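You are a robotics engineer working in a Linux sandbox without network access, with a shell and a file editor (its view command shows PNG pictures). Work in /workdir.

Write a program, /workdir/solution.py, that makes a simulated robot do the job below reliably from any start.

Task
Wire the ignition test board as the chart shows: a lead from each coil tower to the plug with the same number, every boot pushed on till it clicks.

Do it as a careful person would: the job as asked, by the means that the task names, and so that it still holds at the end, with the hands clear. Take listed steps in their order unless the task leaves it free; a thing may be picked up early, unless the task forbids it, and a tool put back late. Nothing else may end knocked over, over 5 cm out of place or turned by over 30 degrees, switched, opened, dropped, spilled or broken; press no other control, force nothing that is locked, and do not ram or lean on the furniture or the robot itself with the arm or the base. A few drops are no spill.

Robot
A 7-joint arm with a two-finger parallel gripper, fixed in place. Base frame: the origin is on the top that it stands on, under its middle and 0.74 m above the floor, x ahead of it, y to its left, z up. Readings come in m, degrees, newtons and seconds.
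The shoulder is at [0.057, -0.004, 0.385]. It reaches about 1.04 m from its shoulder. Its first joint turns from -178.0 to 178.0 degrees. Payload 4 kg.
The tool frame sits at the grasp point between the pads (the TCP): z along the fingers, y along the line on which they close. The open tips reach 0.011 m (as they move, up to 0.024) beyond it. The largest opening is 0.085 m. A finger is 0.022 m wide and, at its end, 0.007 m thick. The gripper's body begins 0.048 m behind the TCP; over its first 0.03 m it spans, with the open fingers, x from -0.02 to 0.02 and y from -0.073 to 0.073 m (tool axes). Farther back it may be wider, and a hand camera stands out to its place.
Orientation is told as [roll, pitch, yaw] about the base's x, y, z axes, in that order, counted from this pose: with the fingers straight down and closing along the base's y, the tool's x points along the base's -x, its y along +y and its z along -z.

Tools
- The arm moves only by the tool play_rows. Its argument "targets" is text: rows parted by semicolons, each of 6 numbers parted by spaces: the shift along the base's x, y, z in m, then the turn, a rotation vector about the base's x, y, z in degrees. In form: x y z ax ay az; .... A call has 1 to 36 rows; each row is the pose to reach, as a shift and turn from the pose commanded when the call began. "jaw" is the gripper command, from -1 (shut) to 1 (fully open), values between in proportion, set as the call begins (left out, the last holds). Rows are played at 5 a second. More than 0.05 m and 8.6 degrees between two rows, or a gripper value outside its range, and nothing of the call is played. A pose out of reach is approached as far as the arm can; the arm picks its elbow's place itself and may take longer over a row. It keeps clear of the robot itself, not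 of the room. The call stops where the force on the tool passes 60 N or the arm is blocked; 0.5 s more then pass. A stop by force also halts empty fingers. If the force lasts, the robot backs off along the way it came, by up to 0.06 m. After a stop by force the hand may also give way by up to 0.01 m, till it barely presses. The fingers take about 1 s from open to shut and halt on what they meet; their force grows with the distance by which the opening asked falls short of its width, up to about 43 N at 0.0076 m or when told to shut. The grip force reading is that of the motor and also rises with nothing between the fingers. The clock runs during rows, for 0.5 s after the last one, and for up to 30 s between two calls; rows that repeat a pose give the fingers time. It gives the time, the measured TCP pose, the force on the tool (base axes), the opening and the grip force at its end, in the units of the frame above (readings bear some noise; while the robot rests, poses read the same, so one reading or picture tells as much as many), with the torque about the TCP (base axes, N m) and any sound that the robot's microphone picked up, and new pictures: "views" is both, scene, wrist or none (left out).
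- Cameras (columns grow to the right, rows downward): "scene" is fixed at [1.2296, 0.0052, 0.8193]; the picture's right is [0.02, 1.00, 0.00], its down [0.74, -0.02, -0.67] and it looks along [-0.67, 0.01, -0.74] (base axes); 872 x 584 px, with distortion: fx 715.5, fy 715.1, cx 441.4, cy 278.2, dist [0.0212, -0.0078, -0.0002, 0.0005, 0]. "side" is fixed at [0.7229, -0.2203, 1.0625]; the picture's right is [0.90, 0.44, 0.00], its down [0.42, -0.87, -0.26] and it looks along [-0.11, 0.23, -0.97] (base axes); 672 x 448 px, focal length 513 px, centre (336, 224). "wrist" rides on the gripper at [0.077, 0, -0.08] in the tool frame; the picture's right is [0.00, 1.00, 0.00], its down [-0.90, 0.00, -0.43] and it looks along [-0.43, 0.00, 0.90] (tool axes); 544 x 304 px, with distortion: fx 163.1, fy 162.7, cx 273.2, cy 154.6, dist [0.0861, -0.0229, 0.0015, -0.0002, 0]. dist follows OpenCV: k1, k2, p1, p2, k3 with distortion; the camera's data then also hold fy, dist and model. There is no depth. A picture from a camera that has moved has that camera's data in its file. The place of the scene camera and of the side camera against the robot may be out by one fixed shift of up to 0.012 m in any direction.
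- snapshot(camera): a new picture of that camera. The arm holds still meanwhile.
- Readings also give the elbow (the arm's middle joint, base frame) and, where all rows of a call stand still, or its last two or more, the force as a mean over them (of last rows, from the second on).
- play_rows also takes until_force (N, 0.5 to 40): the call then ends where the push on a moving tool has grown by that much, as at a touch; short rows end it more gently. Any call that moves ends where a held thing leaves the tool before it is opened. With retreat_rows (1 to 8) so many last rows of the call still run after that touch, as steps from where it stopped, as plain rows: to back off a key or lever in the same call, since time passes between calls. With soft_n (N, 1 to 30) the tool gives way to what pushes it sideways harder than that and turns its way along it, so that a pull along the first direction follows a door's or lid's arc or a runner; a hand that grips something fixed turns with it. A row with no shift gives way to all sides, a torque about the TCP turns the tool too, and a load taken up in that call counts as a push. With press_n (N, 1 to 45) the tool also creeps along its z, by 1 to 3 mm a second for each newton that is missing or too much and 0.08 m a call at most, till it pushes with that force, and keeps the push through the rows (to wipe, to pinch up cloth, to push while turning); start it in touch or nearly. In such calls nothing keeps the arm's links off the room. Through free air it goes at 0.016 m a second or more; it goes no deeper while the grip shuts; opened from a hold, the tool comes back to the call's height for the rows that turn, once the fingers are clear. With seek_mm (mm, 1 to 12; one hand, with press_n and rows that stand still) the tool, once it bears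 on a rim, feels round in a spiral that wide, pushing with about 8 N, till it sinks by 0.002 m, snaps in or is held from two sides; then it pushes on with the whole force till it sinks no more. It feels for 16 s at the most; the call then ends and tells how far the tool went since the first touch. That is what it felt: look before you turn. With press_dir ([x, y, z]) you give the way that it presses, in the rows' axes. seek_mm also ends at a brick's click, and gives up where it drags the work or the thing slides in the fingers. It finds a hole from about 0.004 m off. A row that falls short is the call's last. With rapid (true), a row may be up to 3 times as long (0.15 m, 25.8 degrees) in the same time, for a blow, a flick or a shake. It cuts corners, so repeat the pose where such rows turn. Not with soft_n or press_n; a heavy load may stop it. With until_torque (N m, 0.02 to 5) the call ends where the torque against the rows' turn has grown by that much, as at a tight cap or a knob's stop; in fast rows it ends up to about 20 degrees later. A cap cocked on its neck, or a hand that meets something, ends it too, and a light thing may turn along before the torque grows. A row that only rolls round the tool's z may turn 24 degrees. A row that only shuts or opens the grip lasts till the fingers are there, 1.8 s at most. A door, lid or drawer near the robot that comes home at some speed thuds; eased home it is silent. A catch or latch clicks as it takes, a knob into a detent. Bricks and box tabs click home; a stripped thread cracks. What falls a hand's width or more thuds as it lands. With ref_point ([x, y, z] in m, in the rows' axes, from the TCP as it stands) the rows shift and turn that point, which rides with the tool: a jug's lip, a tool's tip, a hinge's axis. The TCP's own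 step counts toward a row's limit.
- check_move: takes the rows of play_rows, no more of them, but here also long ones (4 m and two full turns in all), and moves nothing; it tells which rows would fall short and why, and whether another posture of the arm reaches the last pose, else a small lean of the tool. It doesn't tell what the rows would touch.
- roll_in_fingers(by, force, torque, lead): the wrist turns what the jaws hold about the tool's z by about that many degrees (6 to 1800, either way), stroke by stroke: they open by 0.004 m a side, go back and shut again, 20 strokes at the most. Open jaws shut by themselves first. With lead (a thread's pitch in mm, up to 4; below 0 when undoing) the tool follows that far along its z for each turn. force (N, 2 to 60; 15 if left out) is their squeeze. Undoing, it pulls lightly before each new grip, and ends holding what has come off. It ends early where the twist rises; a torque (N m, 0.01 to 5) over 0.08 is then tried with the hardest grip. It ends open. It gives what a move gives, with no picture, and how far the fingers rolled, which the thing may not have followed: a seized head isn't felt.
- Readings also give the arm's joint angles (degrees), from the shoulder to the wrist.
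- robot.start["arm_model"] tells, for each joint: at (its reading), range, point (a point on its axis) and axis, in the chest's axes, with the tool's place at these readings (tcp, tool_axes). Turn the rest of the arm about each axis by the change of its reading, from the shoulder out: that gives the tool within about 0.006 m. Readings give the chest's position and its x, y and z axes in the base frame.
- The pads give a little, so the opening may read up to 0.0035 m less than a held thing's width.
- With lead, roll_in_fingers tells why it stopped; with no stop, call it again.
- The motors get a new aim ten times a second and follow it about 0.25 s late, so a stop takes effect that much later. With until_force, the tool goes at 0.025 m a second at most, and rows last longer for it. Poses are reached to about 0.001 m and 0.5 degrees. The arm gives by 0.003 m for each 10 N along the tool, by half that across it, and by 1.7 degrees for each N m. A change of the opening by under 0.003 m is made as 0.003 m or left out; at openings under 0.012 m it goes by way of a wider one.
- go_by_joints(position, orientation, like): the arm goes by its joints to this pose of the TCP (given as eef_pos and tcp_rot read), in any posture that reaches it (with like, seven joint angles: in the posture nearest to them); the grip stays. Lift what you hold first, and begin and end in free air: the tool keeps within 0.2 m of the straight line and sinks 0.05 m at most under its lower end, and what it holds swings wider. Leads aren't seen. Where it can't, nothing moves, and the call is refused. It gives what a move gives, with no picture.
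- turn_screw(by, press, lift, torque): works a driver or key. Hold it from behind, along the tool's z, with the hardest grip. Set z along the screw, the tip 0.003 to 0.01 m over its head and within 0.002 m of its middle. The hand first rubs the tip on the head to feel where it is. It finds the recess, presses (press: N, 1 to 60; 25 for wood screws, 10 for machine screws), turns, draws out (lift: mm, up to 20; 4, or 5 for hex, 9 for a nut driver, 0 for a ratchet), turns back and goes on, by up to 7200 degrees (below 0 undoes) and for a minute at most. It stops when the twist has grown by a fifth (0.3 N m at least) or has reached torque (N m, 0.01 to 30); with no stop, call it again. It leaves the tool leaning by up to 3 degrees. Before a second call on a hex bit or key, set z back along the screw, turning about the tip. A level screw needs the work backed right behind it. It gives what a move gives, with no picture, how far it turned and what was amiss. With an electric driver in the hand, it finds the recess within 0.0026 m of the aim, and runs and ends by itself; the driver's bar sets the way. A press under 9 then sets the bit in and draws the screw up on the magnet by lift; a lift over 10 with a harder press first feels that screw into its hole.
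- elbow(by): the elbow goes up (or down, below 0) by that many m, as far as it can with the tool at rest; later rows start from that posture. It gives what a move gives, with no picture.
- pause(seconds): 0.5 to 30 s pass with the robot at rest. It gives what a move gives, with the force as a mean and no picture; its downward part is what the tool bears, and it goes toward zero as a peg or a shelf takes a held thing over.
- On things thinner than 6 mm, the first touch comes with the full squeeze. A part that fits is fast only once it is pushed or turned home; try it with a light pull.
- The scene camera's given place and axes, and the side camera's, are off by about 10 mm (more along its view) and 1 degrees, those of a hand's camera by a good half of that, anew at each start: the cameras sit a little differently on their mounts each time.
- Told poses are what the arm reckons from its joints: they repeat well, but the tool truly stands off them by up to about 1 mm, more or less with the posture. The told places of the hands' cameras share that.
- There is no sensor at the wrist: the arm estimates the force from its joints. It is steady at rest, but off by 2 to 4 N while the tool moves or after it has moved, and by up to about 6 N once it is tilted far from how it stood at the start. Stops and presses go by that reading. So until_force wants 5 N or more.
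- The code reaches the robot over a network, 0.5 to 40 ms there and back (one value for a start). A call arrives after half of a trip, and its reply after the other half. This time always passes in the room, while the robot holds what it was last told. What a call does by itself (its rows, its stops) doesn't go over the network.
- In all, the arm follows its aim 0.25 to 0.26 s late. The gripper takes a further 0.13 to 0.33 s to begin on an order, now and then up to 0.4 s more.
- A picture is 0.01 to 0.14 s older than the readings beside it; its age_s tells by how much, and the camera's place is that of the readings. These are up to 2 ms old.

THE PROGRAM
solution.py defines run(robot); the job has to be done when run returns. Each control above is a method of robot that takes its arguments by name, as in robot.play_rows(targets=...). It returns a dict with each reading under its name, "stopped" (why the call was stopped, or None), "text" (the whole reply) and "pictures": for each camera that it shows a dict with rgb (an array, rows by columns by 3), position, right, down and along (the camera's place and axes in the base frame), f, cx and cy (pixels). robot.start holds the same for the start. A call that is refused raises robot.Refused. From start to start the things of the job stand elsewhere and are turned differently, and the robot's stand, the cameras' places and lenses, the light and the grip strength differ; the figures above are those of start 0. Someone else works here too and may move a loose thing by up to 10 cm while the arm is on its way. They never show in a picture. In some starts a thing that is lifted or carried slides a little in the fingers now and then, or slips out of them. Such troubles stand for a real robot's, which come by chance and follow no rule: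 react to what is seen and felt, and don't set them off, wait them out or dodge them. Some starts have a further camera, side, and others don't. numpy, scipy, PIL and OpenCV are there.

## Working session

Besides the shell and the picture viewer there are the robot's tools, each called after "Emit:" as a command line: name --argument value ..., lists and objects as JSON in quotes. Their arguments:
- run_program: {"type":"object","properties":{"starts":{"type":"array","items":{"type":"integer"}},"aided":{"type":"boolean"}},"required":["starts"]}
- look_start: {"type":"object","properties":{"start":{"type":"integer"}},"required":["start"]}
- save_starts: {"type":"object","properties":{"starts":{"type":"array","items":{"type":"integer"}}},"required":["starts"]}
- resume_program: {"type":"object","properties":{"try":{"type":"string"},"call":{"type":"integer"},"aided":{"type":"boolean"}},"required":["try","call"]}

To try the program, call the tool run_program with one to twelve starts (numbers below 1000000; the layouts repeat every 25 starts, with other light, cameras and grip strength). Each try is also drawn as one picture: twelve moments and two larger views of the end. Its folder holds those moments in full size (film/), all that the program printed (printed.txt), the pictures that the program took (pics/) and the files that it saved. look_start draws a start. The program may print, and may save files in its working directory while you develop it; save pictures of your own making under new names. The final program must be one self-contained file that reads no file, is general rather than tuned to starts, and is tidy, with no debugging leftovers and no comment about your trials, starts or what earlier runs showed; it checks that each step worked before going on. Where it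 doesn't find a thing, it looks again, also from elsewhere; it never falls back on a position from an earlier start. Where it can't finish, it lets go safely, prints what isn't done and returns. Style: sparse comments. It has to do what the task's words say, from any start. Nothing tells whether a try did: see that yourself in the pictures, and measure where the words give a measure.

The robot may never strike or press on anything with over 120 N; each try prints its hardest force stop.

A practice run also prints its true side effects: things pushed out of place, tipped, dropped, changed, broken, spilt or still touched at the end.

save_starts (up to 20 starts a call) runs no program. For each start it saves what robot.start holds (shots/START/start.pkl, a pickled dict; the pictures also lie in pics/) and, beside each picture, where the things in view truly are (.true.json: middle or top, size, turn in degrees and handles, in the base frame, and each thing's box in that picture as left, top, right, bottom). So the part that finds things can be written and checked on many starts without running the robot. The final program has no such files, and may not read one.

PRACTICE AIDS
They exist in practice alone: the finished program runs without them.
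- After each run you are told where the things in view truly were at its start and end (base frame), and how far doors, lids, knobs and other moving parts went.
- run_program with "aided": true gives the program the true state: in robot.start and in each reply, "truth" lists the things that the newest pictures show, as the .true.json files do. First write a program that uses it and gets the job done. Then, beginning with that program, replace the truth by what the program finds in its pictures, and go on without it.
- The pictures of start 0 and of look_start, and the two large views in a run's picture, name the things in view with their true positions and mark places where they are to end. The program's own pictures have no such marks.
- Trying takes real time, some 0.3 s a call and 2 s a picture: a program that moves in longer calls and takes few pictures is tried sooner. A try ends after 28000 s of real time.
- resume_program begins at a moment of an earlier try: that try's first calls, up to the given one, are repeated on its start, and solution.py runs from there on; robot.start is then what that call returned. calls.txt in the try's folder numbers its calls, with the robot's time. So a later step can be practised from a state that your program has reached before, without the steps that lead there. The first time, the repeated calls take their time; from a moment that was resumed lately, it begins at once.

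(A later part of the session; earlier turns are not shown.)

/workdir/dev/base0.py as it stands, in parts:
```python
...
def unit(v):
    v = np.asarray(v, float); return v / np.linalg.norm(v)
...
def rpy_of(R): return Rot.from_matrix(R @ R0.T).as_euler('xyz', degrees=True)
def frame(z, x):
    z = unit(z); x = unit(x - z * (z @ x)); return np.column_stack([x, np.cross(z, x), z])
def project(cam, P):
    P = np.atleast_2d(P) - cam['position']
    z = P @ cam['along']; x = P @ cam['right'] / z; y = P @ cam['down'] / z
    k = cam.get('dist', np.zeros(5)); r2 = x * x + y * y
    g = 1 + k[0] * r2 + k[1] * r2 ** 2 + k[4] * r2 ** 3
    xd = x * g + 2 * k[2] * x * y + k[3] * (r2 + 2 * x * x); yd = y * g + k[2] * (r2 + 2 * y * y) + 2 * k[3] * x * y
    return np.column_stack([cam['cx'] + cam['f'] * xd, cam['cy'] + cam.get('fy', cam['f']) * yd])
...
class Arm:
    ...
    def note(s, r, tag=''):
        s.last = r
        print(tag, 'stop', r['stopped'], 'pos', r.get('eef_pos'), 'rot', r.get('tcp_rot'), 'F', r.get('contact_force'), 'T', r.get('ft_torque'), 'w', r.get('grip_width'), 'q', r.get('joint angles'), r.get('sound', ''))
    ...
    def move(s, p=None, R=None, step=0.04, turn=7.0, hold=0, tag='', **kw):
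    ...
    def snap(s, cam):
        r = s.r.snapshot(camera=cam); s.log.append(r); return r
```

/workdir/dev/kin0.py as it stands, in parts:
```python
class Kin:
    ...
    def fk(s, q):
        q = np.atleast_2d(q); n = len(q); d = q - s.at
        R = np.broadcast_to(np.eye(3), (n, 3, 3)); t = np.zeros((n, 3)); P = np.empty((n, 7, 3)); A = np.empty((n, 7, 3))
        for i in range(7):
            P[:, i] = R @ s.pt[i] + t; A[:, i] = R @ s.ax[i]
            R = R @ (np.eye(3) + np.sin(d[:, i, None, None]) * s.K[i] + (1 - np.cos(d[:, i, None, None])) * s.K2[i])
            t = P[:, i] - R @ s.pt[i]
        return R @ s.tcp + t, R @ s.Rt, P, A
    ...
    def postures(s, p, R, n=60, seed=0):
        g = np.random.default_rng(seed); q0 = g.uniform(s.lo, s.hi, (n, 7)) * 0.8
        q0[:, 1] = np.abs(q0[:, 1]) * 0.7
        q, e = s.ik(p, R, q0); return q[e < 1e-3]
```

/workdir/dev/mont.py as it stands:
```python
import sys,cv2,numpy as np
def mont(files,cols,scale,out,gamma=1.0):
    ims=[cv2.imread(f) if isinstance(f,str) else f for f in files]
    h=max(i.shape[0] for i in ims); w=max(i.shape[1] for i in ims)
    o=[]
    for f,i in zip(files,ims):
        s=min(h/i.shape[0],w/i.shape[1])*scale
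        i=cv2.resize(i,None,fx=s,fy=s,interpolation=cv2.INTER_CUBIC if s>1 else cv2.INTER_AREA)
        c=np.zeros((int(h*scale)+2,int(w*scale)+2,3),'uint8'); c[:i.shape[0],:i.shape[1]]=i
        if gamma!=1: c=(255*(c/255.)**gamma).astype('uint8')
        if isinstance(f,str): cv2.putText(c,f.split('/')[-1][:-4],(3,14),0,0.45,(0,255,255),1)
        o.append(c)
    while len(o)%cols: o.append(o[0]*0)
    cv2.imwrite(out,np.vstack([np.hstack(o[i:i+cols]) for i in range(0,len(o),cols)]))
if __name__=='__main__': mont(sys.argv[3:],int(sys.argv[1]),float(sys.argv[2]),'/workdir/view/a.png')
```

```bash
cd /workdir; cat > /tmp/t.py <<'E'
exec(open('dev/base0.py').read())
from scipy.optimize import least_squares
np.set_printoptions(precision=4,suppress=True,linewidth=150)
L=[r['pictures']['wrist'] for r in pickle.load(open('runs/003_start8/log.pkl','rb')) if 'wrist' in r['pictures']]
L2=[r['pictures']['wrist'] for r in pickle.load(open('runs/002_start8/log.pkl','rb')) if 'wrist' in r['pictures']][:6]
L+=L2
def corr(cam,x):
    A=np.column_stack([cam['right'],cam['down'],cam['along']]); u,_,v=np.linalg.svd(A); A=u@v
    c=dict(cam); c['position']=cam['position']+A@x[:3]; B=A@Rot.from_rotvec(x[3:6]).as_matrix(); c['right'],c['down'],c['along']=B.T; return c
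def blobs(cam):
    im=cam['rgb'].astype('f4'); r,g,b=im.transpose(2,0,1)
    y=(np.minimum(r,g*1.35)-b*1.5)
    y[g<0.55*r]*=0.3
    s=cv2.GaussianBlur(y,(0,0),1.5); mx=cv2.dilate(s,np.ones((11,11)))
    out=[]
    for v,u in zip(*np.nonzero((s==mx)&(s>25))):
        if not(8<u<536 and 8<v<296): continue
        w=y[v-7:v+8,u-7:u+8]; w=np.clip(w-0.4*s[v,u],0,0.3*s[v,u]); 
        if w[0].sum()+w[-1].sum()+w[:,0].sum()+w[:,-1].sum()>0.05*w.sum(): continue
        g=np.arange(-7,8); out.append((u+(w.sum(0)@g)/w.sum(),v+(w.sum(1)@g)/w.sum()))
    return np.array(out).reshape(-1,2)
Bl=[blobs(c) for c in L]
a=np.radians(134.7); ex=np.array([np.cos(a),np.sin(a),0]); ey=np.cross(Z,ex); c=np.array([.4527,-.1142,0])
P=np.array([c+x*ex+y*ey+z*Z for x,y,z in [(.03,.077,.075),(-.03,.018,.075),(-.03,.077,.075),(.03,.018,.075),(.127,.046,.022)]])
x=np.r_[np.zeros(6),P.ravel()]
for th in [14,6,3]:
    O=[]
    for i,cam in enumerate(L):
        uv=project(corr(cam,x),x[6:].reshape(-1,3))
        for k in range(5):
            if len(Bl[i]):
                d=np.linalg.norm(Bl[i]-uv[k],axis=1)
                if d.min()<th: O.append((k,i,*Bl[i][d.argmin()]))
    def res(x):
        C=[corr(c,x) for c in L]; P=x[6:].reshape(-1,3)
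        return np.r_[np.concatenate([project(C[i],P[k])[0]-(u,v) for k,i,u,v in O])/0.4,x[:3]/0.01,x[3:6]/0.02]
    s=least_squares(res,x,loss='soft_l1',x_scale=0.01); x=s.x; print(len(O),s.x[:3],np.degrees(s.x[3:6]),np.median(np.abs(s.fun))*.4)
P=x[6:].reshape(-1,3)
ex=unit((P[0]+P[3]-P[1]-P[2]+np.cross(P[0]+P[2]-P[1]-P[3],Z))*[1,1,0]); ey=np.cross(Z,ex)
print(np.degrees(np.arctan2(ex[1],ex[0])),P[:4].mean(0))
print((P-P[:4].mean(0)*[1,1,0])@np.array([ex,ey,Z]).T)
r=s.fun[:-6].reshape(-1,2)*.4
for i in range(len(L)): print(i,L[i]['age_s'],np.round([e for o,e in zip(O,r) if o[1]==i],1).tolist())
print(np.sqrt(np.diag(np.linalg.inv(s.jac.T@s.jac)))[:9])
E
python3 /tmp/t.py
```

```text
54 [-0.0018  0.001   0.0207] [0.5966 0.6473 0.2218] 0.14143379724956162
57 [-0.0019  0.001   0.0208] [0.5935 0.6733 0.1362] 0.13680849728130084
57 [-0.0019  0.001   0.0208] [0.5935 0.6733 0.1362] 0.13680849728130084
135.07671131457843 [ 0.4187 -0.1462  0.0781]
[[ 0.03    0.0285  0.0782]
 [-0.0301 -0.0286  0.0781]
 [-0.03    0.0286  0.0781]
 [ 0.0301 -0.0285  0.0781]
 [ 0.1241 -0.002   0.0235]]
0 0.038 [[-0.2, 0.1], [0.3, 0.0], [-0.0, 0.2], [0.1, 0.1], [-0.1, 0.3]]
1 0.054 [[-0.1, 0.1], [0.0, 0.2], [0.0, 0.1], [-0.2, -0.1]]
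2 0.037 [[0.3, -0.2], [0.2, -0.1], [0.2, -0.3], [0.2, -0.1], [0.3, -0.6]]
3 0.035 [[-0.2, 0.0], [-0.2, 0.1], [-0.1, 0.2]]
4 0.04 [[-0.1, -0.2], [0.3, -0.2]]
5 0.043 [[0.0, -0.1], [0.1, 0.2], [0.1, 0.2]]
6 0.049 []
7 0.043 []
8 0.023 [[-0.0, -0.2], [0.1, 0.1]]
9 0.024 [[0.1, -0.1], [0.0, -0.3]]
10 0.04 [[1.1, 0.7]]
11 0.035 [[0.1, -0.0], [0.2, 0.1]]
12 0.04 [[0.1, -0.0], [0.1, -0.1], [0.1, 0.1]]
13 0.041 [[-0.2, -0.1], [0.0, -0.1]]
14 0.05 [[0.0, -0.2], [-0.3, -0.3], [0.1, 0.0], [0.2, -0.1], [0.1, -0.1]]
15 0.029 [[0.2, 0.2], [0.4, 0.0], [0.1, 0.0], [0.2, 0.2]]
16 0.051 [[-0.1, 0.5], [0.1, 0.5], [-0.2, 0.5], [-0.1, 0.5]]
17 0.029 [[-0.2, -0.1], [-0.1, 0.1], [-0.2, -0.3], [-0.3, -0.0], [-0.2, -0.3]]
18 0.042 [[-0.4, -0.1], [-0.4, 0.2], [-0.2, -0.1], [-0.4, 0.0], [-0.4, -0.3]]
[0.0003 0.0003 0.0005 0.0016 0.0017 0.0023 0.0002 0.0003 0.0003]
```

```bash
cd /workdir; python3 -c "
import sys; sys.path.insert(0,'dev')
from mont import *
mont([cv2.imread(f'shots/{i}/pics/000_wrist.png')[150:] for i in [0,1,2,3,4,5,6,7,8,9,10,11]],3,1.0,'view/a.png',0.7)"
```

```text
(no output)
```

View /workdir/view/a.png

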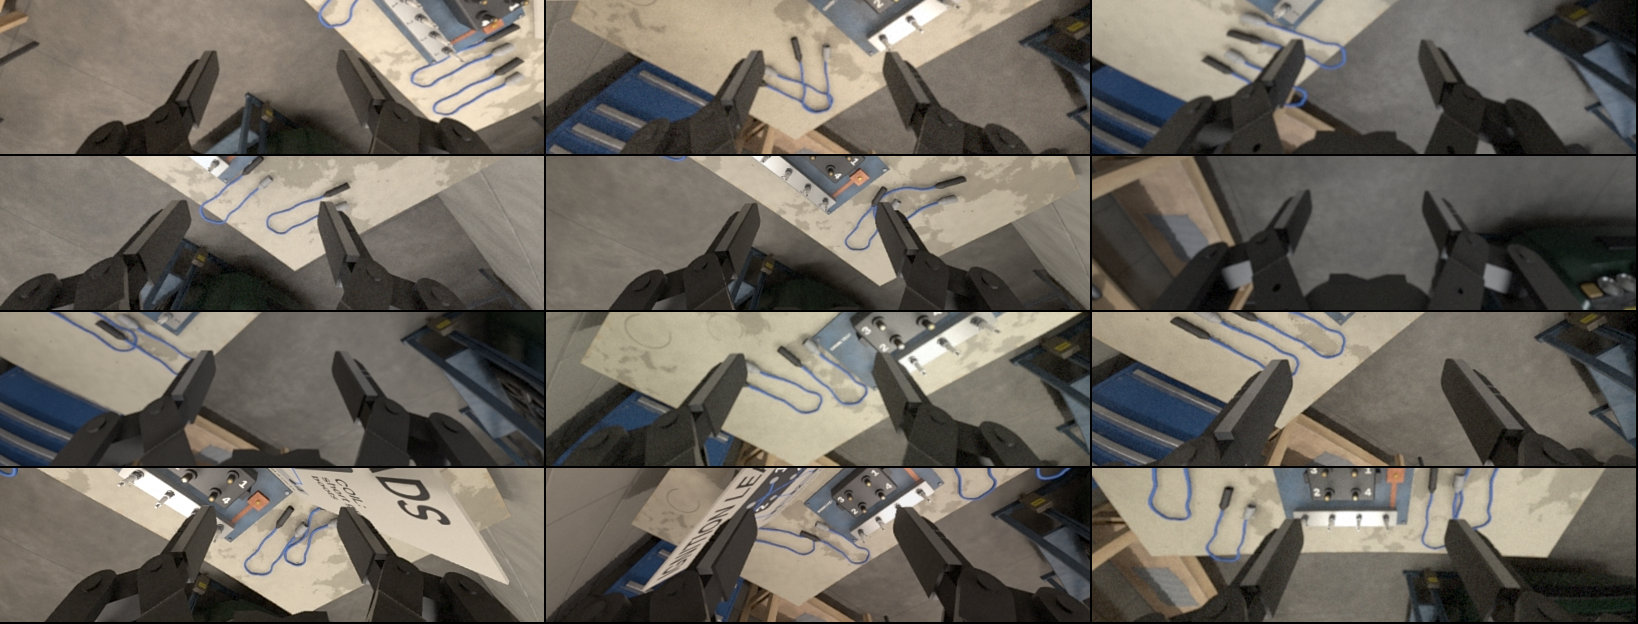

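```bash
cd /workdir; cat > dev/fitgeo.py <<'E'
exec(open('dev/base0.py').read())
from scipy.optimize import least_squares
from scipy.ndimage import map_coordinates
sys.path.insert(0,'dev'); from mont import mont
np.set_printoptions(precision=4,suppress=True,linewidth=150)
L=[r['pictures']['wrist'] for r in pickle.load(open('runs/003_start8/log.pkl','rb')) if 'wrist' in r['pictures']]
def corr(cam,x):
    A=np.column_stack([cam['right'],cam['down'],cam['along']]); u,_,v=np.linalg.svd(A); A=u@v
    c=dict(cam); c['position']=cam['position']+A@x[:3]; B=A@Rot.from_rotvec(x[3:6]).as_matrix(); c['right'],c['down'],c['along']=B.T; return c
he=np.r_[-0.0019,0.001,0.0208,np.radians([0.5935,0.6733,0.1362])]
C=[corr(c,he) for c in L]
a=np.radians(135.08); ex=np.array([np.cos(a),np.sin(a),0]); ey=np.cross(Z,ex); o=np.array([0.4187,-0.1462,0]); M=np.array([ex,ey,Z])
def ortho(cam,axis,val,xr,yr,res=0.0004):
    xs=np.arange(*xr,res); ys=np.arange(*yr,res)[::-1]; X,Y=np.meshgrid(xs,ys); V=np.full_like(X,val)
    P={'z':(X,Y,V),'y':(X,V,Y),'x':(V,X,Y)}[axis]; P=np.stack(P,-1).reshape(-1,3)@M+o
    uv=project(cam,P).astype('f4').reshape(*X.shape,2)
    im=cv2.remap(cam['rgb'][...,::-1].copy(),uv[...,0],uv[...,1],cv2.INTER_CUBIC)
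    im=(255*(im/255.)**.7).astype('uint8')
    for x in np.arange(np.ceil(xr[0]*100),xr[1]*100): 
        u=int(round((x/100-xr[0])/res)); cv2.line(im,(u,0),(u,6),(0,255,255)); cv2.putText(im,str(int(x)),(u-6,18),0,0.35,(0,255,255)); im[::6,min(u,im.shape[1]-1)]=(0,255,0)
    for y in np.arange(np.ceil(yr[0]*100),yr[1]*100): 
        v=int(round((ys[0]-y/100)/res)); cv2.putText(im,str(int(y)),(2,v+4),0,0.35,(0,255,255)); im[max(v,0),::6]=(0,255,0)
    return im
def edges(cam,A,B,n=20,w=4):
    P=(np.array(A)+np.linspace(.08,.92,n)[:,None]*(np.array(B)-np.array(A)))@M+o; uv=project(cam,P); t=project(cam,P+1e-3*(np.array(B)-np.array(A))@M)-uv; t/=np.linalg.norm(t,axis=1,keepdims=True); nn=t[:,::-1]*[1,-1]
    s=np.arange(-w,w+.01,.25); pts=uv[:,None]+s[None,:,None]*nn[:,None]
    im=cv2.GaussianBlur(cam['rgb'].astype('f4'),(0,0),.6)
    v=np.stack([map_coordinates(im[...,c],[pts[...,1],pts[...,0]],order=3,mode='nearest') for c in range(3)],-1)
    g=np.linalg.norm(np.gradient(v,axis=1),axis=2)*4; k=g.argmax(1)
    ok=(g.max(1)>12)&(k>0)&(k<len(s)-1)&(uv[:,0]>5)&(uv[:,0]<539)&(uv[:,1]>5)&(uv[:,1]<190+60*(np.abs(uv[:,0]-272)<50))&((P-cam['position'])@cam['along']>0.03)
    return (uv+s[k,None]*nn)[ok],nn[ok],np.linspace(.08,.92,n)[ok]
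def fitline(name,axis,c,z,lo,hi,fixz=False):
    x=np.array([c,z]); ends=lambda x:([lo,x[0],x[1]],[hi,x[0],x[1]]) if axis=='y' else ([x[0],lo,x[1]],[x[0],hi,x[1]])
    for w in (5,3,2):
        E=[edges(cam,*ends(x),w=w) for cam in C]
        def res(x):
            A,B=map(np.array,ends(x)); return np.r_[np.concatenate([((project(cam,(A+e[2][:,None]*(B-A))@M+o)-e[0])*e[1]).sum(1) for cam,e in zip(C,E) if len(e[2])]),(x[1]-z)*(1e5 if fixz else 1)]
        s=least_squares(res,x,loss='cauchy',f_scale=.4,x_scale=1e-3); x=s.x
    print(name,axis,x,len(s.fun),np.median(np.abs(s.fun)).round(2))
if __name__=='__main__':
    fitline('plate front','y',-.167,.005,-.17,.17); fitline('plate back','y',.073,.006,-.17,.17)
    fitline('plate L','x',-.171,.006,-.16,.07); fitline('plate R','x',.169,.006,-.16,.07)
    fitline('rail front','y',-.153,.026,-.13,.13); fitline('rail back','y',-.103,.026,-.13,.13)
    fitline('rail L','x',-.135,.026,-.15,-.1); fitline('rail R','x',.137,.026,-.15,-.1)
    fitline('cu L','x',.104,.02,-.02,.018); fitline('cu R','x',.144,.02,-.02,.018); fitline('cu F','y',-.022,.02,.104,.144); fitline('cu B','y',.018,.02,.104,.144)
    fitline('strap L','x',.117,.007,-.09,-.03); fitline('strap R','x',.131,.007,-.09,-.03)
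    mont([ortho(C[6],'y',-.122,(-.03,.14),(0,.1),.00022),ortho(C[7],'y',-.122,(-.14,.03),(0,.1),.00022),ortho(C[8],'x',-.03,(-.11,.06),(0,.1),.00022),ortho(C[6],'y',-.0286,(-.085,.085),(0,.1),.00022)],2,1,'view/a.png')
E
python3 dev/fitgeo.py
```

```text
plate front y [-0.1669  0.0054] 116 0.26
plate back y [0.0798 0.0007] 117 0.32
plate L x [-0.17    0.0072] 185 0.25
plate R x [0.1698 0.0071] 173 0.24
rail front y [-0.151   0.0293] 169 0.49
rail back y [-0.1025  0.0292] 224 0.24
rail L x [-0.1335  0.0303] 152 0.25
rail R x [0.1337 0.0298] 129 0.25
cu L x [0.1044 0.019 ] 185 0.01
cu R x [0.1438 0.0195] 185 0.19
cu F y [-0.0214  0.0187] 191 0.02
cu B y [0.0178 0.0198] 172 0.0
strap L x [0.1184 0.0097] 204 0.23
strap R x [0.1298 0.0102] 202 0.01
```

View /workdir/view/a.png

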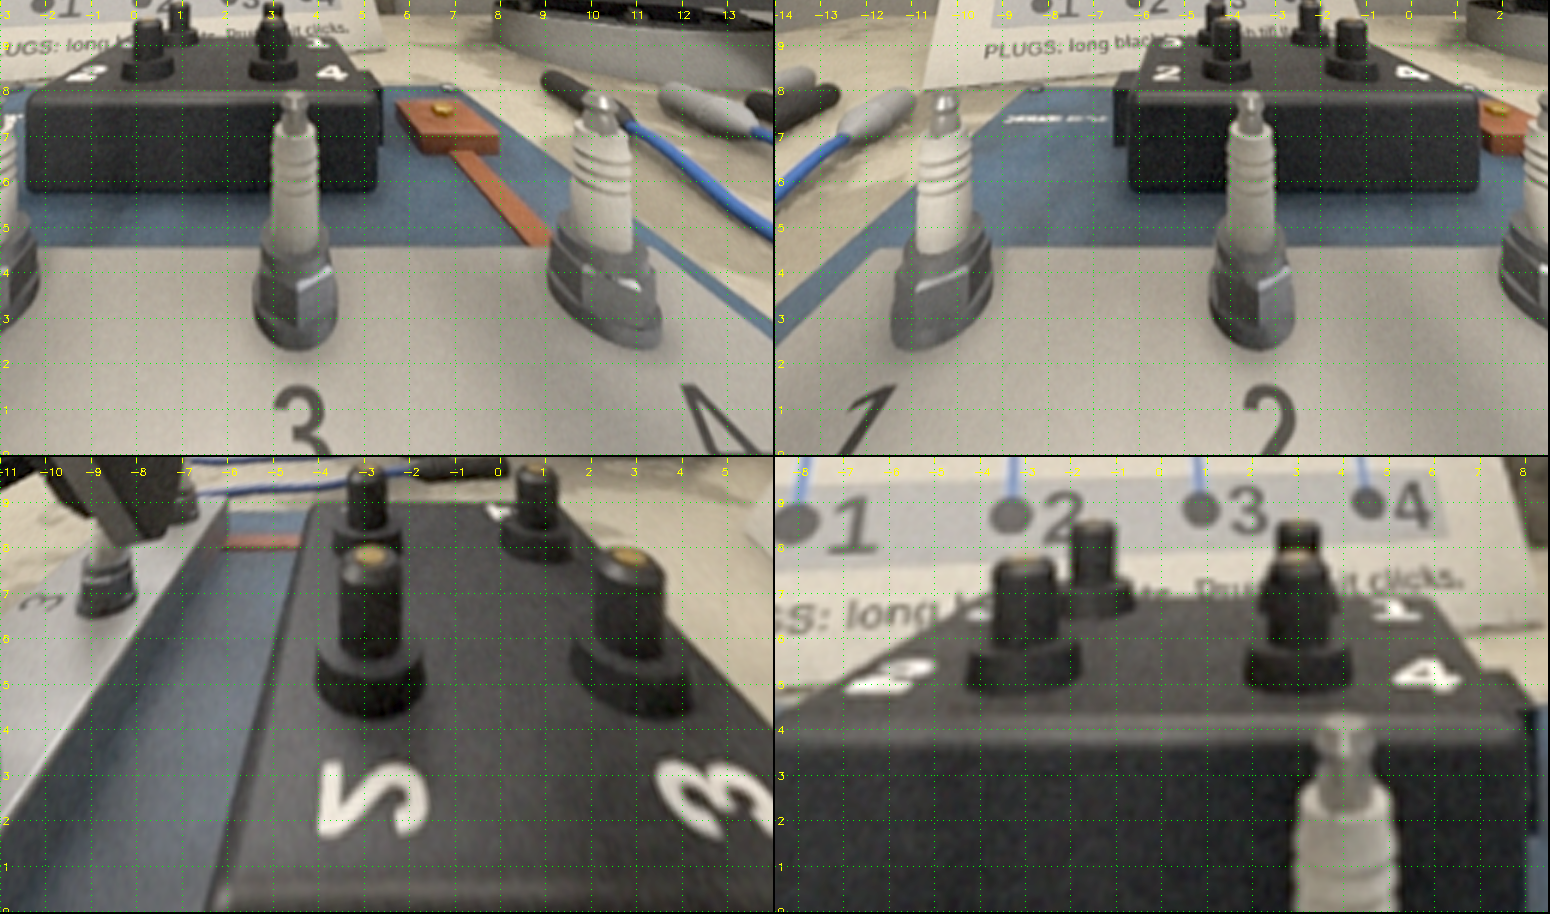

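```bash
cd /workdir; cat > /tmp/t.py <<'E'
__name__='x'; exec(open('dev/fitgeo.py').read())
def fitcyl(name,x,z0,z1,cams):
    x=np.array(x)
    def ends(x,cam,sg):
        cp=M@(cam['position']-o); d=unit([x[0]-cp[0],x[1]-cp[1],0]); n=np.cross(Z,d)*sg*x[2]
        return np.array([x[0],x[1],z0])+n,np.array([x[0],x[1],z1])+n
    for w in (3,2,1.5):
        E=[(C[i],sg,edges(C[i],*ends(x,C[i],sg),n=8,w=w)) for i in cams for sg in (-1,1)]
        def res(x):
            out=[]
            for cam,sg,e in E:
                A,B=ends(x,cam,sg)
                if len(e[2]): out.append(((project(cam,(A+e[2][:,None]*(B-A))@M+o)-e[0])*e[1]).sum(1))
            return np.concatenate(out)
        s=least_squares(res,x,loss='cauchy',f_scale=.4,x_scale=1e-3); x=s.x
    print(name,x,len(s.fun),np.median(np.abs(s.fun)).round(2))
for px in (-.105,-.035,.035,.105): fitcyl('plug',[px,-.12,.0053],.052,.069,[0,1,2,3,4,5,6,7,8,9,10,11])
for px,py in ((-.03,-.0286),(.03,-.0286)): fitcyl('tower',[px,py,.0065],.062,.075,[6,7,8,9])
mont([ortho(C[2],'z',.05,(-.09,.09),(-.06,.06),.00025),ortho(C[0],'z',.05,(-.09,.09),(-.06,.06),.00025),ortho(C[3],'z',.03,(-.15,.15),(-.18,-.08),.00042),ortho(C[1],'z',.008,(-.18,.18),(-.17,.08),.00052)],2,1,'view/a.png')
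E
python3 /tmp/t.py
```

```text
plug [-0.1049 -0.1189  0.0051] 110 0.28
plug [-0.0351 -0.1187  0.0051] 152 0.27
plug [ 0.035  -0.1185  0.0051] 137 0.24
plug [ 0.1052 -0.1185  0.0051] 94 0.24
tower [-0.03   -0.0286  0.007 ] 55 0.04
tower [ 0.0302 -0.0286  0.0069] 55 0.02
```

View /workdir/view/a.png

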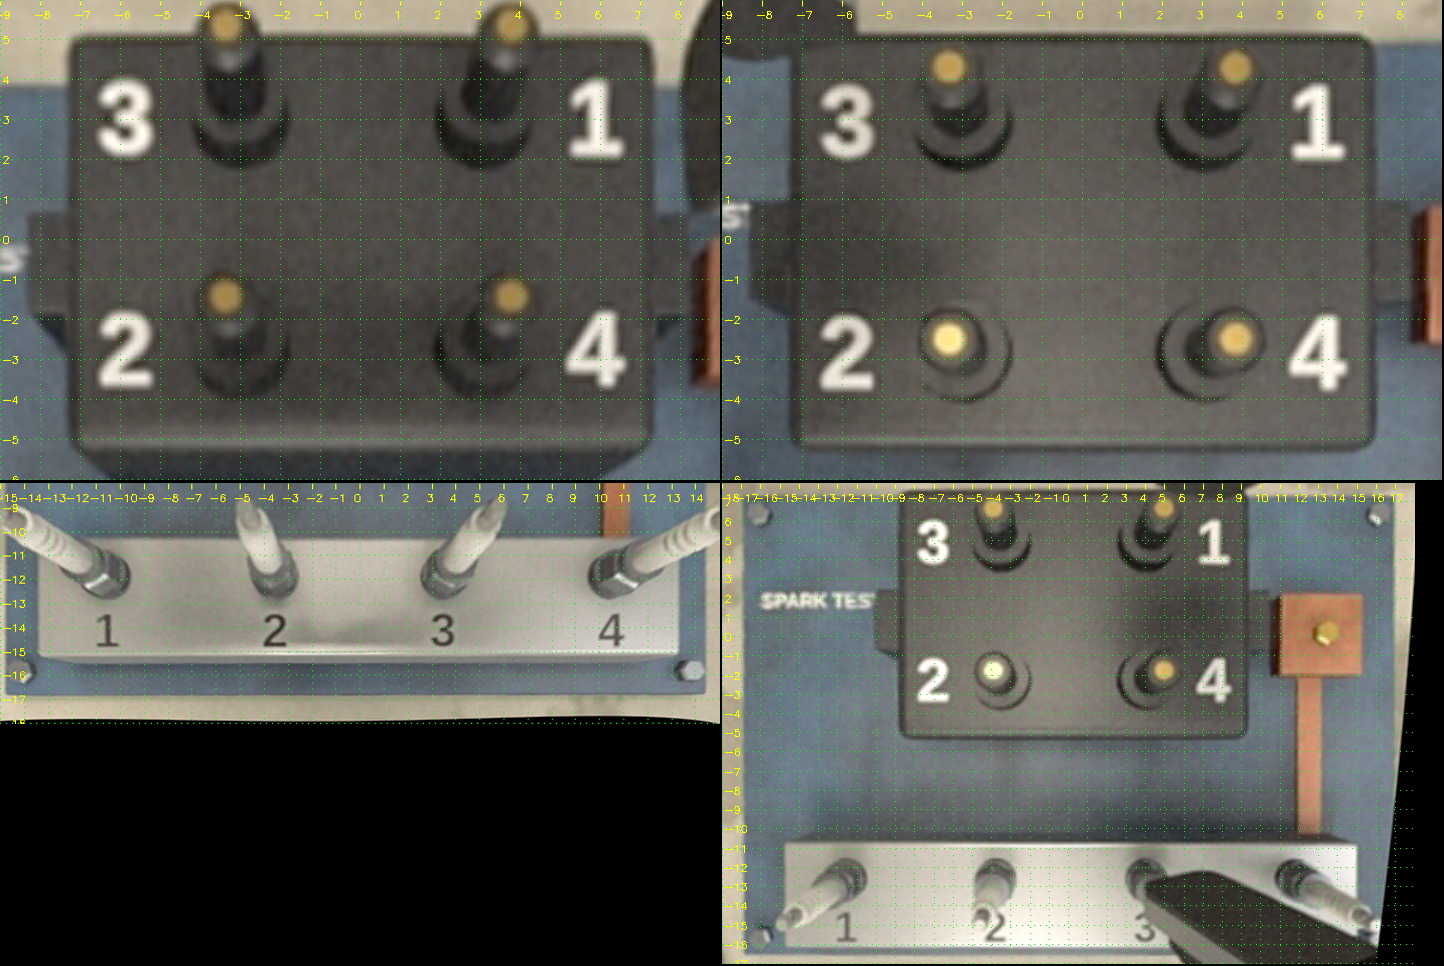

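```bash
cd /workdir
cat > dev/e3.py <<'E'
def run(robot):
    a = Arm(robot); k = Kin(robot.start)
    an=np.radians(135.08); ex=np.array([np.cos(an),np.sin(an),0]); ey=np.cross(Z,ex); o=np.array([0.4187,-0.1462,0])
    B = lambda x,y,z: o + x*ex + y*ey + z*Z
    def goto(p, R):
        Q = k.postures(p, R, 100); q = np.radians(a.last['joint angles'])
        if not len(Q): print('no ik'); return False
        _,_,P,_ = k.fk(Q)
        lim = np.minimum(Q-k.lo, k.hi-Q).min(1)
        cost = 0.1*np.abs(Q-q).sum(1) - 3*P[:,3,2] - 2*np.minimum(lim,0.5)+5*(Q[:,5]<0)
        b = Q[cost.argmin()]
        r = robot.go_by_joints(position=[float(v) for v in p], orientation=[float(v) for v in rpy_of(R)], like=[float(v) for v in np.degrees(b)])
        a.note(r, 'go'); a.p = np.array(p); a.R = R
    def boots(r): return [t for t in r['truth'] if 'boot' in t['name']]
    def pics():
        for c in ('wrist','scene','side'): r=a.snap(c)
        print([(t['name'][0],t['centre'],t['yaw'],t['tilt']) for t in boots(r) if t['centre'][0]>.4]); return r
    th=np.radians(45)
    c=np.array([0.577,-0.322,0.0105]); y=np.radians(145+90); ax=np.array([np.cos(y),np.sin(y),0]); m=c+0.024*ax
    z=np.sin(th)*ax-np.cos(th)*Z; x=np.cos(th)*ax+np.sin(th)*Z; R=frame(z,x)
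    g=m-0.02*ax; p=g*[1,1,0]+0.0015*Z-0.0235*z+0.011*x
    mt=R.T@(m-p)
    a.move(a.p+[0,0,.03],jaw=0.0)
    goto(p+0.15*Z,R); pics()
    a.move(p+0.03*Z); a.move(p,step=0.01,until_force=8); pics()
    r=a.move(jaw=-1,hold=3); print(r['text']); pics()
    a.move(p+0.14*Z,step=.02); pics()
    q7=a.last['joint angles'][6]
    h=unit(-ex-ey*0.5)
    R2=frame(-np.sin(th)*Z-np.cos(th)*h,-np.cos(th)*Z+np.sin(th)*h)
    T=B(-.03,.0285,.078)
    a.move(T+0.06*Z-R2@mt,R2,step=.02,turn=5); pics()
    a.move(T+0.004*Z-R2@mt,step=.01); pics()
    r=a.move(T-0.03*Z-R2@mt,step=.004,until_force=35); print(r['text']); print('mouth',np.array(r['eef_pos'])+R2@mt-T); pics()
    a.move(jaw=0,hold=3); pics()
    a.move(a.p-0.1*a.R[:,2],step=.02); pics()
    a.move(a.p+0.15*Z,step=.03); pics()
    pickle.dump(a.log, open('log.pkl','wb'))
E
cat dev/base0.py dev/kin0.py dev/e3.py > solution.py
```

```text
(no output)
```

Emit:
run_program --starts '[8]' --aided true

```text
start 8: the program ran to its end; ended at 28 s after 42 calls; force stops 0; side effects: none; picture: runs/004_start8/film.png
truly, at the start (base frame, m): ignition lead middle [0.739, -0.354, 0.005]; long plug boot middle [0.661, -0.483, 0.009], turned 137.0 degrees; short coil boot middle [0.626, -0.432, 0.011], turned 137.0 degrees; ignition lead middle [0.679, -0.229, 0.005]; long plug boot middle [0.618, -0.367, 0.009], turned 145.0 degrees; short coil boot middle [0.577, -0.322, 0.011], turned 145.0 degrees; ignition lead middle [0.321, 0.107, 0.005]; long plug boot middle [0.219, -0.004, 0.009], turned 126.0 degrees; short coil boot middle [0.195, 0.052, 0.011], turned 126.0 degrees; ignition lead middle [0.272, 0.216, 0.005]; long plug boot middle [0.175, 0.1, 0.009], turned 129.0 degrees; short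 coil boot middle [0.148, 0.156, 0.011], turned 129.0 degrees; wiring chart middle [0.315, -0.356, 0.133], turned 151.0 degrees
truly, at the end (base frame, m): ignition lead middle [0.739, -0.354, 0.005]; long plug boot middle [0.661, -0.483, 0.009], turned 137.0 degrees; short coil boot middle [0.626, -0.432, 0.011], turned 137.0 degrees; ignition lead middle [0.447, -0.108, 0.159]; long plug boot middle [0.508, -0.201, 0.038], turned -111.0 degrees; short coil boot middle [0.421, -0.187, 0.084], turned -108.0 degrees; ignition lead middle [0.321, 0.107, 0.005]; long plug boot middle [0.219, -0.004, 0.009], turned 126.0 degrees; short coil boot middle [0.195, 0.052, 0.011], turned 126.0 degrees; ignition lead middle [0.272, 0.216, 0.005]; long plug boot middle [0.175, 0.1, 0.009], turned 129.0 degrees; short coil boot middle [0.148, 0.156, 0.011], turned 129.0 degrees; wiring chart middle [0.315, -0.356, 0.133], turned 151.0 degrees
h: 0.0224
grasp_force: 25.0
joint angles: [-30.9, 74.4, -16.6, 57.1, 16.9, 96.6, -4.1]
elbow: [0.404, -0.2128, 0.5]
joints allow a turn about the tool's z of: [210.0, -200.0]
chest position: [-0.0001, 0.0, 0.3848]
chest axes: [[1.0, 0.0, 0.0003], [0.0, 1.0, -0.0001], [-0.0003, 0.0001, 1.0]]
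heard: snap
mouth [ 0.00096965  0.00021221 -0.01853883]
[('l', [0.661, -0.483, 0.009], 137.0, 90), ('s', [0.626, -0.432, 0.011], 137.0, 90), ('l', [0.508, -0.201, 0.038], -111.0, 52), ('s', [0.421, -0.187, 0.084], -108.0, 0)]
 stop None pos [0.4354, -0.1923, 0.0883] rot [-0.2, -45.6, 161.9] F [3.2, -0.7, 1.4] T [0.28, -0.14, 0.17] w 0.0423 q [-30.9, 74.3, -16.5, 57.2, 16.8, 96.5, -4.0] 
[('l', [0.661, -0.483, 0.009], 137.0, 90), ('s', [0.626, -0.432, 0.011], 137.0, 90), ('l', [0.508, -0.201, 0.038], -111.0, 52), ('s', [0.421, -0.187, 0.084], -108.0, 0)]
 stop None pos [0.5029, -0.2146, 0.1465] rot [-0.4, -45.0, 162.0] F [0.7, -0.6, 2.0] T [0.1, -0.32, -0.2] w 0.0423 q [-27.0, 79.6, -15.4, 29.8, 16.3, 116.7, 0.9] 
clock: 25.8
eef_pos: [0.5029, -0.2146, 0.1465]
tcp_rot: [-0.4, -45.0, 162.0]
contact_force: [0.7, -0.6, 2.0]
ft_torque: [0.1, -0.32, -0.2]
grip_width: 0.0423
grasp_force: 0.0
joint angles: [-27.0, 79.6, -15.4, 29.8, 16.3, 116.7, 0.9]
elbow: [0.426, -0.193, 0.4619]
joints allow a turn about the tool's z of: [190.0, -180.0]
chest position: [0.0, 0.0, 0.3848]
chest axes: [[1.0, 0.0, 0.0], [0.0, 1.0, 0.0], [0.0, 0.0, 1.0]]
[('l', [0.661, -0.483, 0.009], 137.0, 90), ('s', [0.626, -0.432, 0.011], 137.0, 90), ('l', [0.508, -0.201, 0.038], -111.0, 52), ('s', [0.421, -0.187, 0.084], -108.0, 0)]
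 stop None pos [0.5027, -0.2148, 0.1809] rot [0.2, -44.4, 161.6] F [2.1, -0.6, 0.4] T [0.25, 0.1, -0.21] w 0.0423 q [-21.3, 74.9, 10.0, 32.1, -3.3, 117.3, 9.1] 
clock: 27.4
eef_pos: [0.5027, -0.2148, 0.1809]
tcp_rot: [0.2, -44.4, 161.6]
contact_force: [2.1, -0.6, 0.4]
ft_torque: [0.25, 0.1, -0.21]
grip_width: 0.0423
grasp_force: 0.0
joint angles: [-21.3, 74.9, 10.0, 32.1, -3.3, 117.3, 9.1]
elbow: [0.4368, -0.153, 0.4929]
out of reach, approached as far as the arm can: row 2 (row 2: joint 6 at its end (1 is at the shoulder); short by 0.026 m and 0.0 degrees)
joints allow a turn about the tool's z of: [190.0, -170.0]
chest position: [0.0, 0.0, 0.3848]
chest axes: [[1.0, 0.0, 0.0], [0.0, 1.0, 0.0], [0.0, 0.0, 1.0]]
[('l', [0.661, -0.483, 0.009], 137.0, 90), ('s', [0.626, -0.432, 0.011], 137.0, 90), ('l', [0.508, -0.201, 0.038], -111.0, 52), ('s', [0.421, -0.187, 0.084], -108.0, 0)]
```

```bash
cd /workdir; grep -E " stop |^\[|heard|mouth" runs/004_start8/printed.txt | cut -c1-220 | sed -E "s/\('l', \[0.661[^)]*\), \('s', \[0.626[^)]*\), //"; cd runs/004_start8/pics; python3 -c "
import sys,glob; sys.path.insert(0,'/workdir/dev')
from mont import *
f=sorted(glob.glob('*scene.png'))[2:]; w=sorted(glob.glob('*wrist.png'))[2:]
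S=[cv2.imread(x)[60:540,120:560] for x in f]
mont([S[i] for i in (1,2,3,4,5,6,7,8)],4,0.95,'/workdir/view/a.png')
mont([w[i] for i in (0,1,2,3,4,5)],3,1,'/workdir/view/b.png')
"
```

```text
 stop None pos [0.5354, -0.0904, 0.3294] rot [0.0, 0.0, 0.0] F [2.6, -1.1, -0.7] T [0.13, 0.24, -0.06] w 0.0437 q [21.2, 34.2, 53.5, 86.3, -28.0, 73.7, -144.5] 
go stop None pos [0.5799, -0.3179, 0.176] rot [-0.1, 45.0, 54.9] F [0.2, -0.7, 0.0] T [0.12, 0.13, 0.08] w 0.0428 q [-2.8, 68.0, 25.1, 53.6, 19.3, 77.5, -115.9] 
[('l', [0.618, -0.367, 0.009], 145.0, 90), ('s', [0.577, -0.322, 0.011], 145.0, 90)]
 stop None pos [0.5801, -0.3182, 0.0552] rot [-0.1, 45.0, 54.9] F [1.4, -1.4, 1.7] T [0.55, -0.03, -0.09] w 0.0428 q [-3.2, 79.9, 25.1, 50.0, 17.0, 71.5, -121.1] 
 stop None pos [0.5796, -0.3177, 0.0258] rot [-0.1, 45.0, 54.9] F [0.7, -1.5, 0.6] T [0.41, -0.1, -0.11] w 0.0428 q [-3.5, 83.1, 25.1, 48.2, 16.5, 70.5, -122.2] 
[('l', [0.618, -0.367, 0.009], 145.0, 90), ('s', [0.577, -0.322, 0.011], 145.0, 90)]
 stop None pos [0.5799, -0.3175, 0.0263] rot [-0.1, 45.0, 54.9] F [0.5, -1.8, 0.7] T [0.36, -0.09, 0.01] w 0.0157 q [-3.4, 83.0, 25.1, 48.2, 16.5, 70.5, -122.2] 
[('l', [0.618, -0.367, 0.009], 145.0, 90), ('s', [0.577, -0.321, 0.011], 144.0, 90)]
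 stop None pos [0.5793, -0.3181, 0.166] rot [0.0, 45.0, 55.0] F [1.8, -0.4, -2.4] T [-0.02, 0.29, -0.19] w 0.0157 q [-2.7, 68.9, 25.5, 53.7, 18.8, 76.8, -116.2] 
[('l', [0.622, -0.371, 0.009], 151.0, 90), ('s', [0.577, -0.322, 0.151], 144.0, 90)]
 stop None pos [0.4345, -0.1923, 0.1662] rot [0.2, -45.3, 161.3] F [3.2, -0.3, 0.3] T [0.02, -0.05, 0.15] w 0.0157 q [-31.3, 66.3, -16.7, 59.4, 15.2, 101.8, -4.0] 
[('l', [0.508, -0.203, 0.038], -101.0, 52), ('s', [0.42, -0.187, 0.162], -109.0, 1)]
 stop None pos [0.4345, -0.1922, 0.1107] rot [0.1, -44.8, 161.7] F [2.9, 0.3, 0.5] T [0.04, 0.3, 0.36] w 0.0216 q [-30.7, 71.1, -15.7, 59.4, 15.8, 96.5, -3.8] 
[('l', [0.508, -0.201, 0.038], -111.0, 52), ('s', [0.42, -0.187, 0.106], -108.0, 1)]
 stop None pos [0.4354, -0.1922, 0.0883] rot [-0.1, -45.6, 161.9] F [1.4, 1.5, 25.7] T [0.4, 0.22, 0.05] w 0.0224 q [-30.9, 74.4, -16.6, 57.1, 16.9, 96.6, -4.1] 
heard: snap
heard: snap
mouth [ 0.00096965  0.00021221 -0.01853883]
[('l', [0.508, -0.201, 0.038], -111.0, 52), ('s', [0.421, -0.187, 0.084], -108.0, 0)]
 stop None pos [0.4354, -0.1923, 0.0883] rot [-0.2, -45.6, 161.9] F [3.2, -0.7, 1.4] T [0.28, -0.14, 0.17] w 0.0423 q [-30.9, 74.3, -16.5, 57.2, 16.8, 96.5, -4.0] 
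[('l', [0.508, -0.201, 0.038], -111.0, 52), ('s', [0.421, -0.187, 0.084], -108.0, 0)]
 stop None pos [0.5029, -0.2146, 0.1465] rot [-0.4, -45.0, 162.0] F [0.7, -0.6, 2.0] T [0.1, -0.32, -0.2] w 0.0423 q [-27.0, 79.6, -15.4, 29.8, 16.3, 116.7, 0.9] 
[('l', [0.508, -0.201, 0.038], -111.0, 52), ('s', [0.421, -0.187, 0.084], -108.0, 0)]
 stop None pos [0.5027, -0.2148, 0.1809] rot [0.2, -44.4, 161.6] F [2.1, -0.6, 0.4] T [0.25, 0.1, -0.21] w 0.0423 q [-21.3, 74.9, 10.0, 32.1, -3.3, 117.3, 9.1] 
[('l', [0.508, -0.201, 0.038], -111.0, 52), ('s', [0.421, -0.187, 0.084], -108.0, 0)]
```

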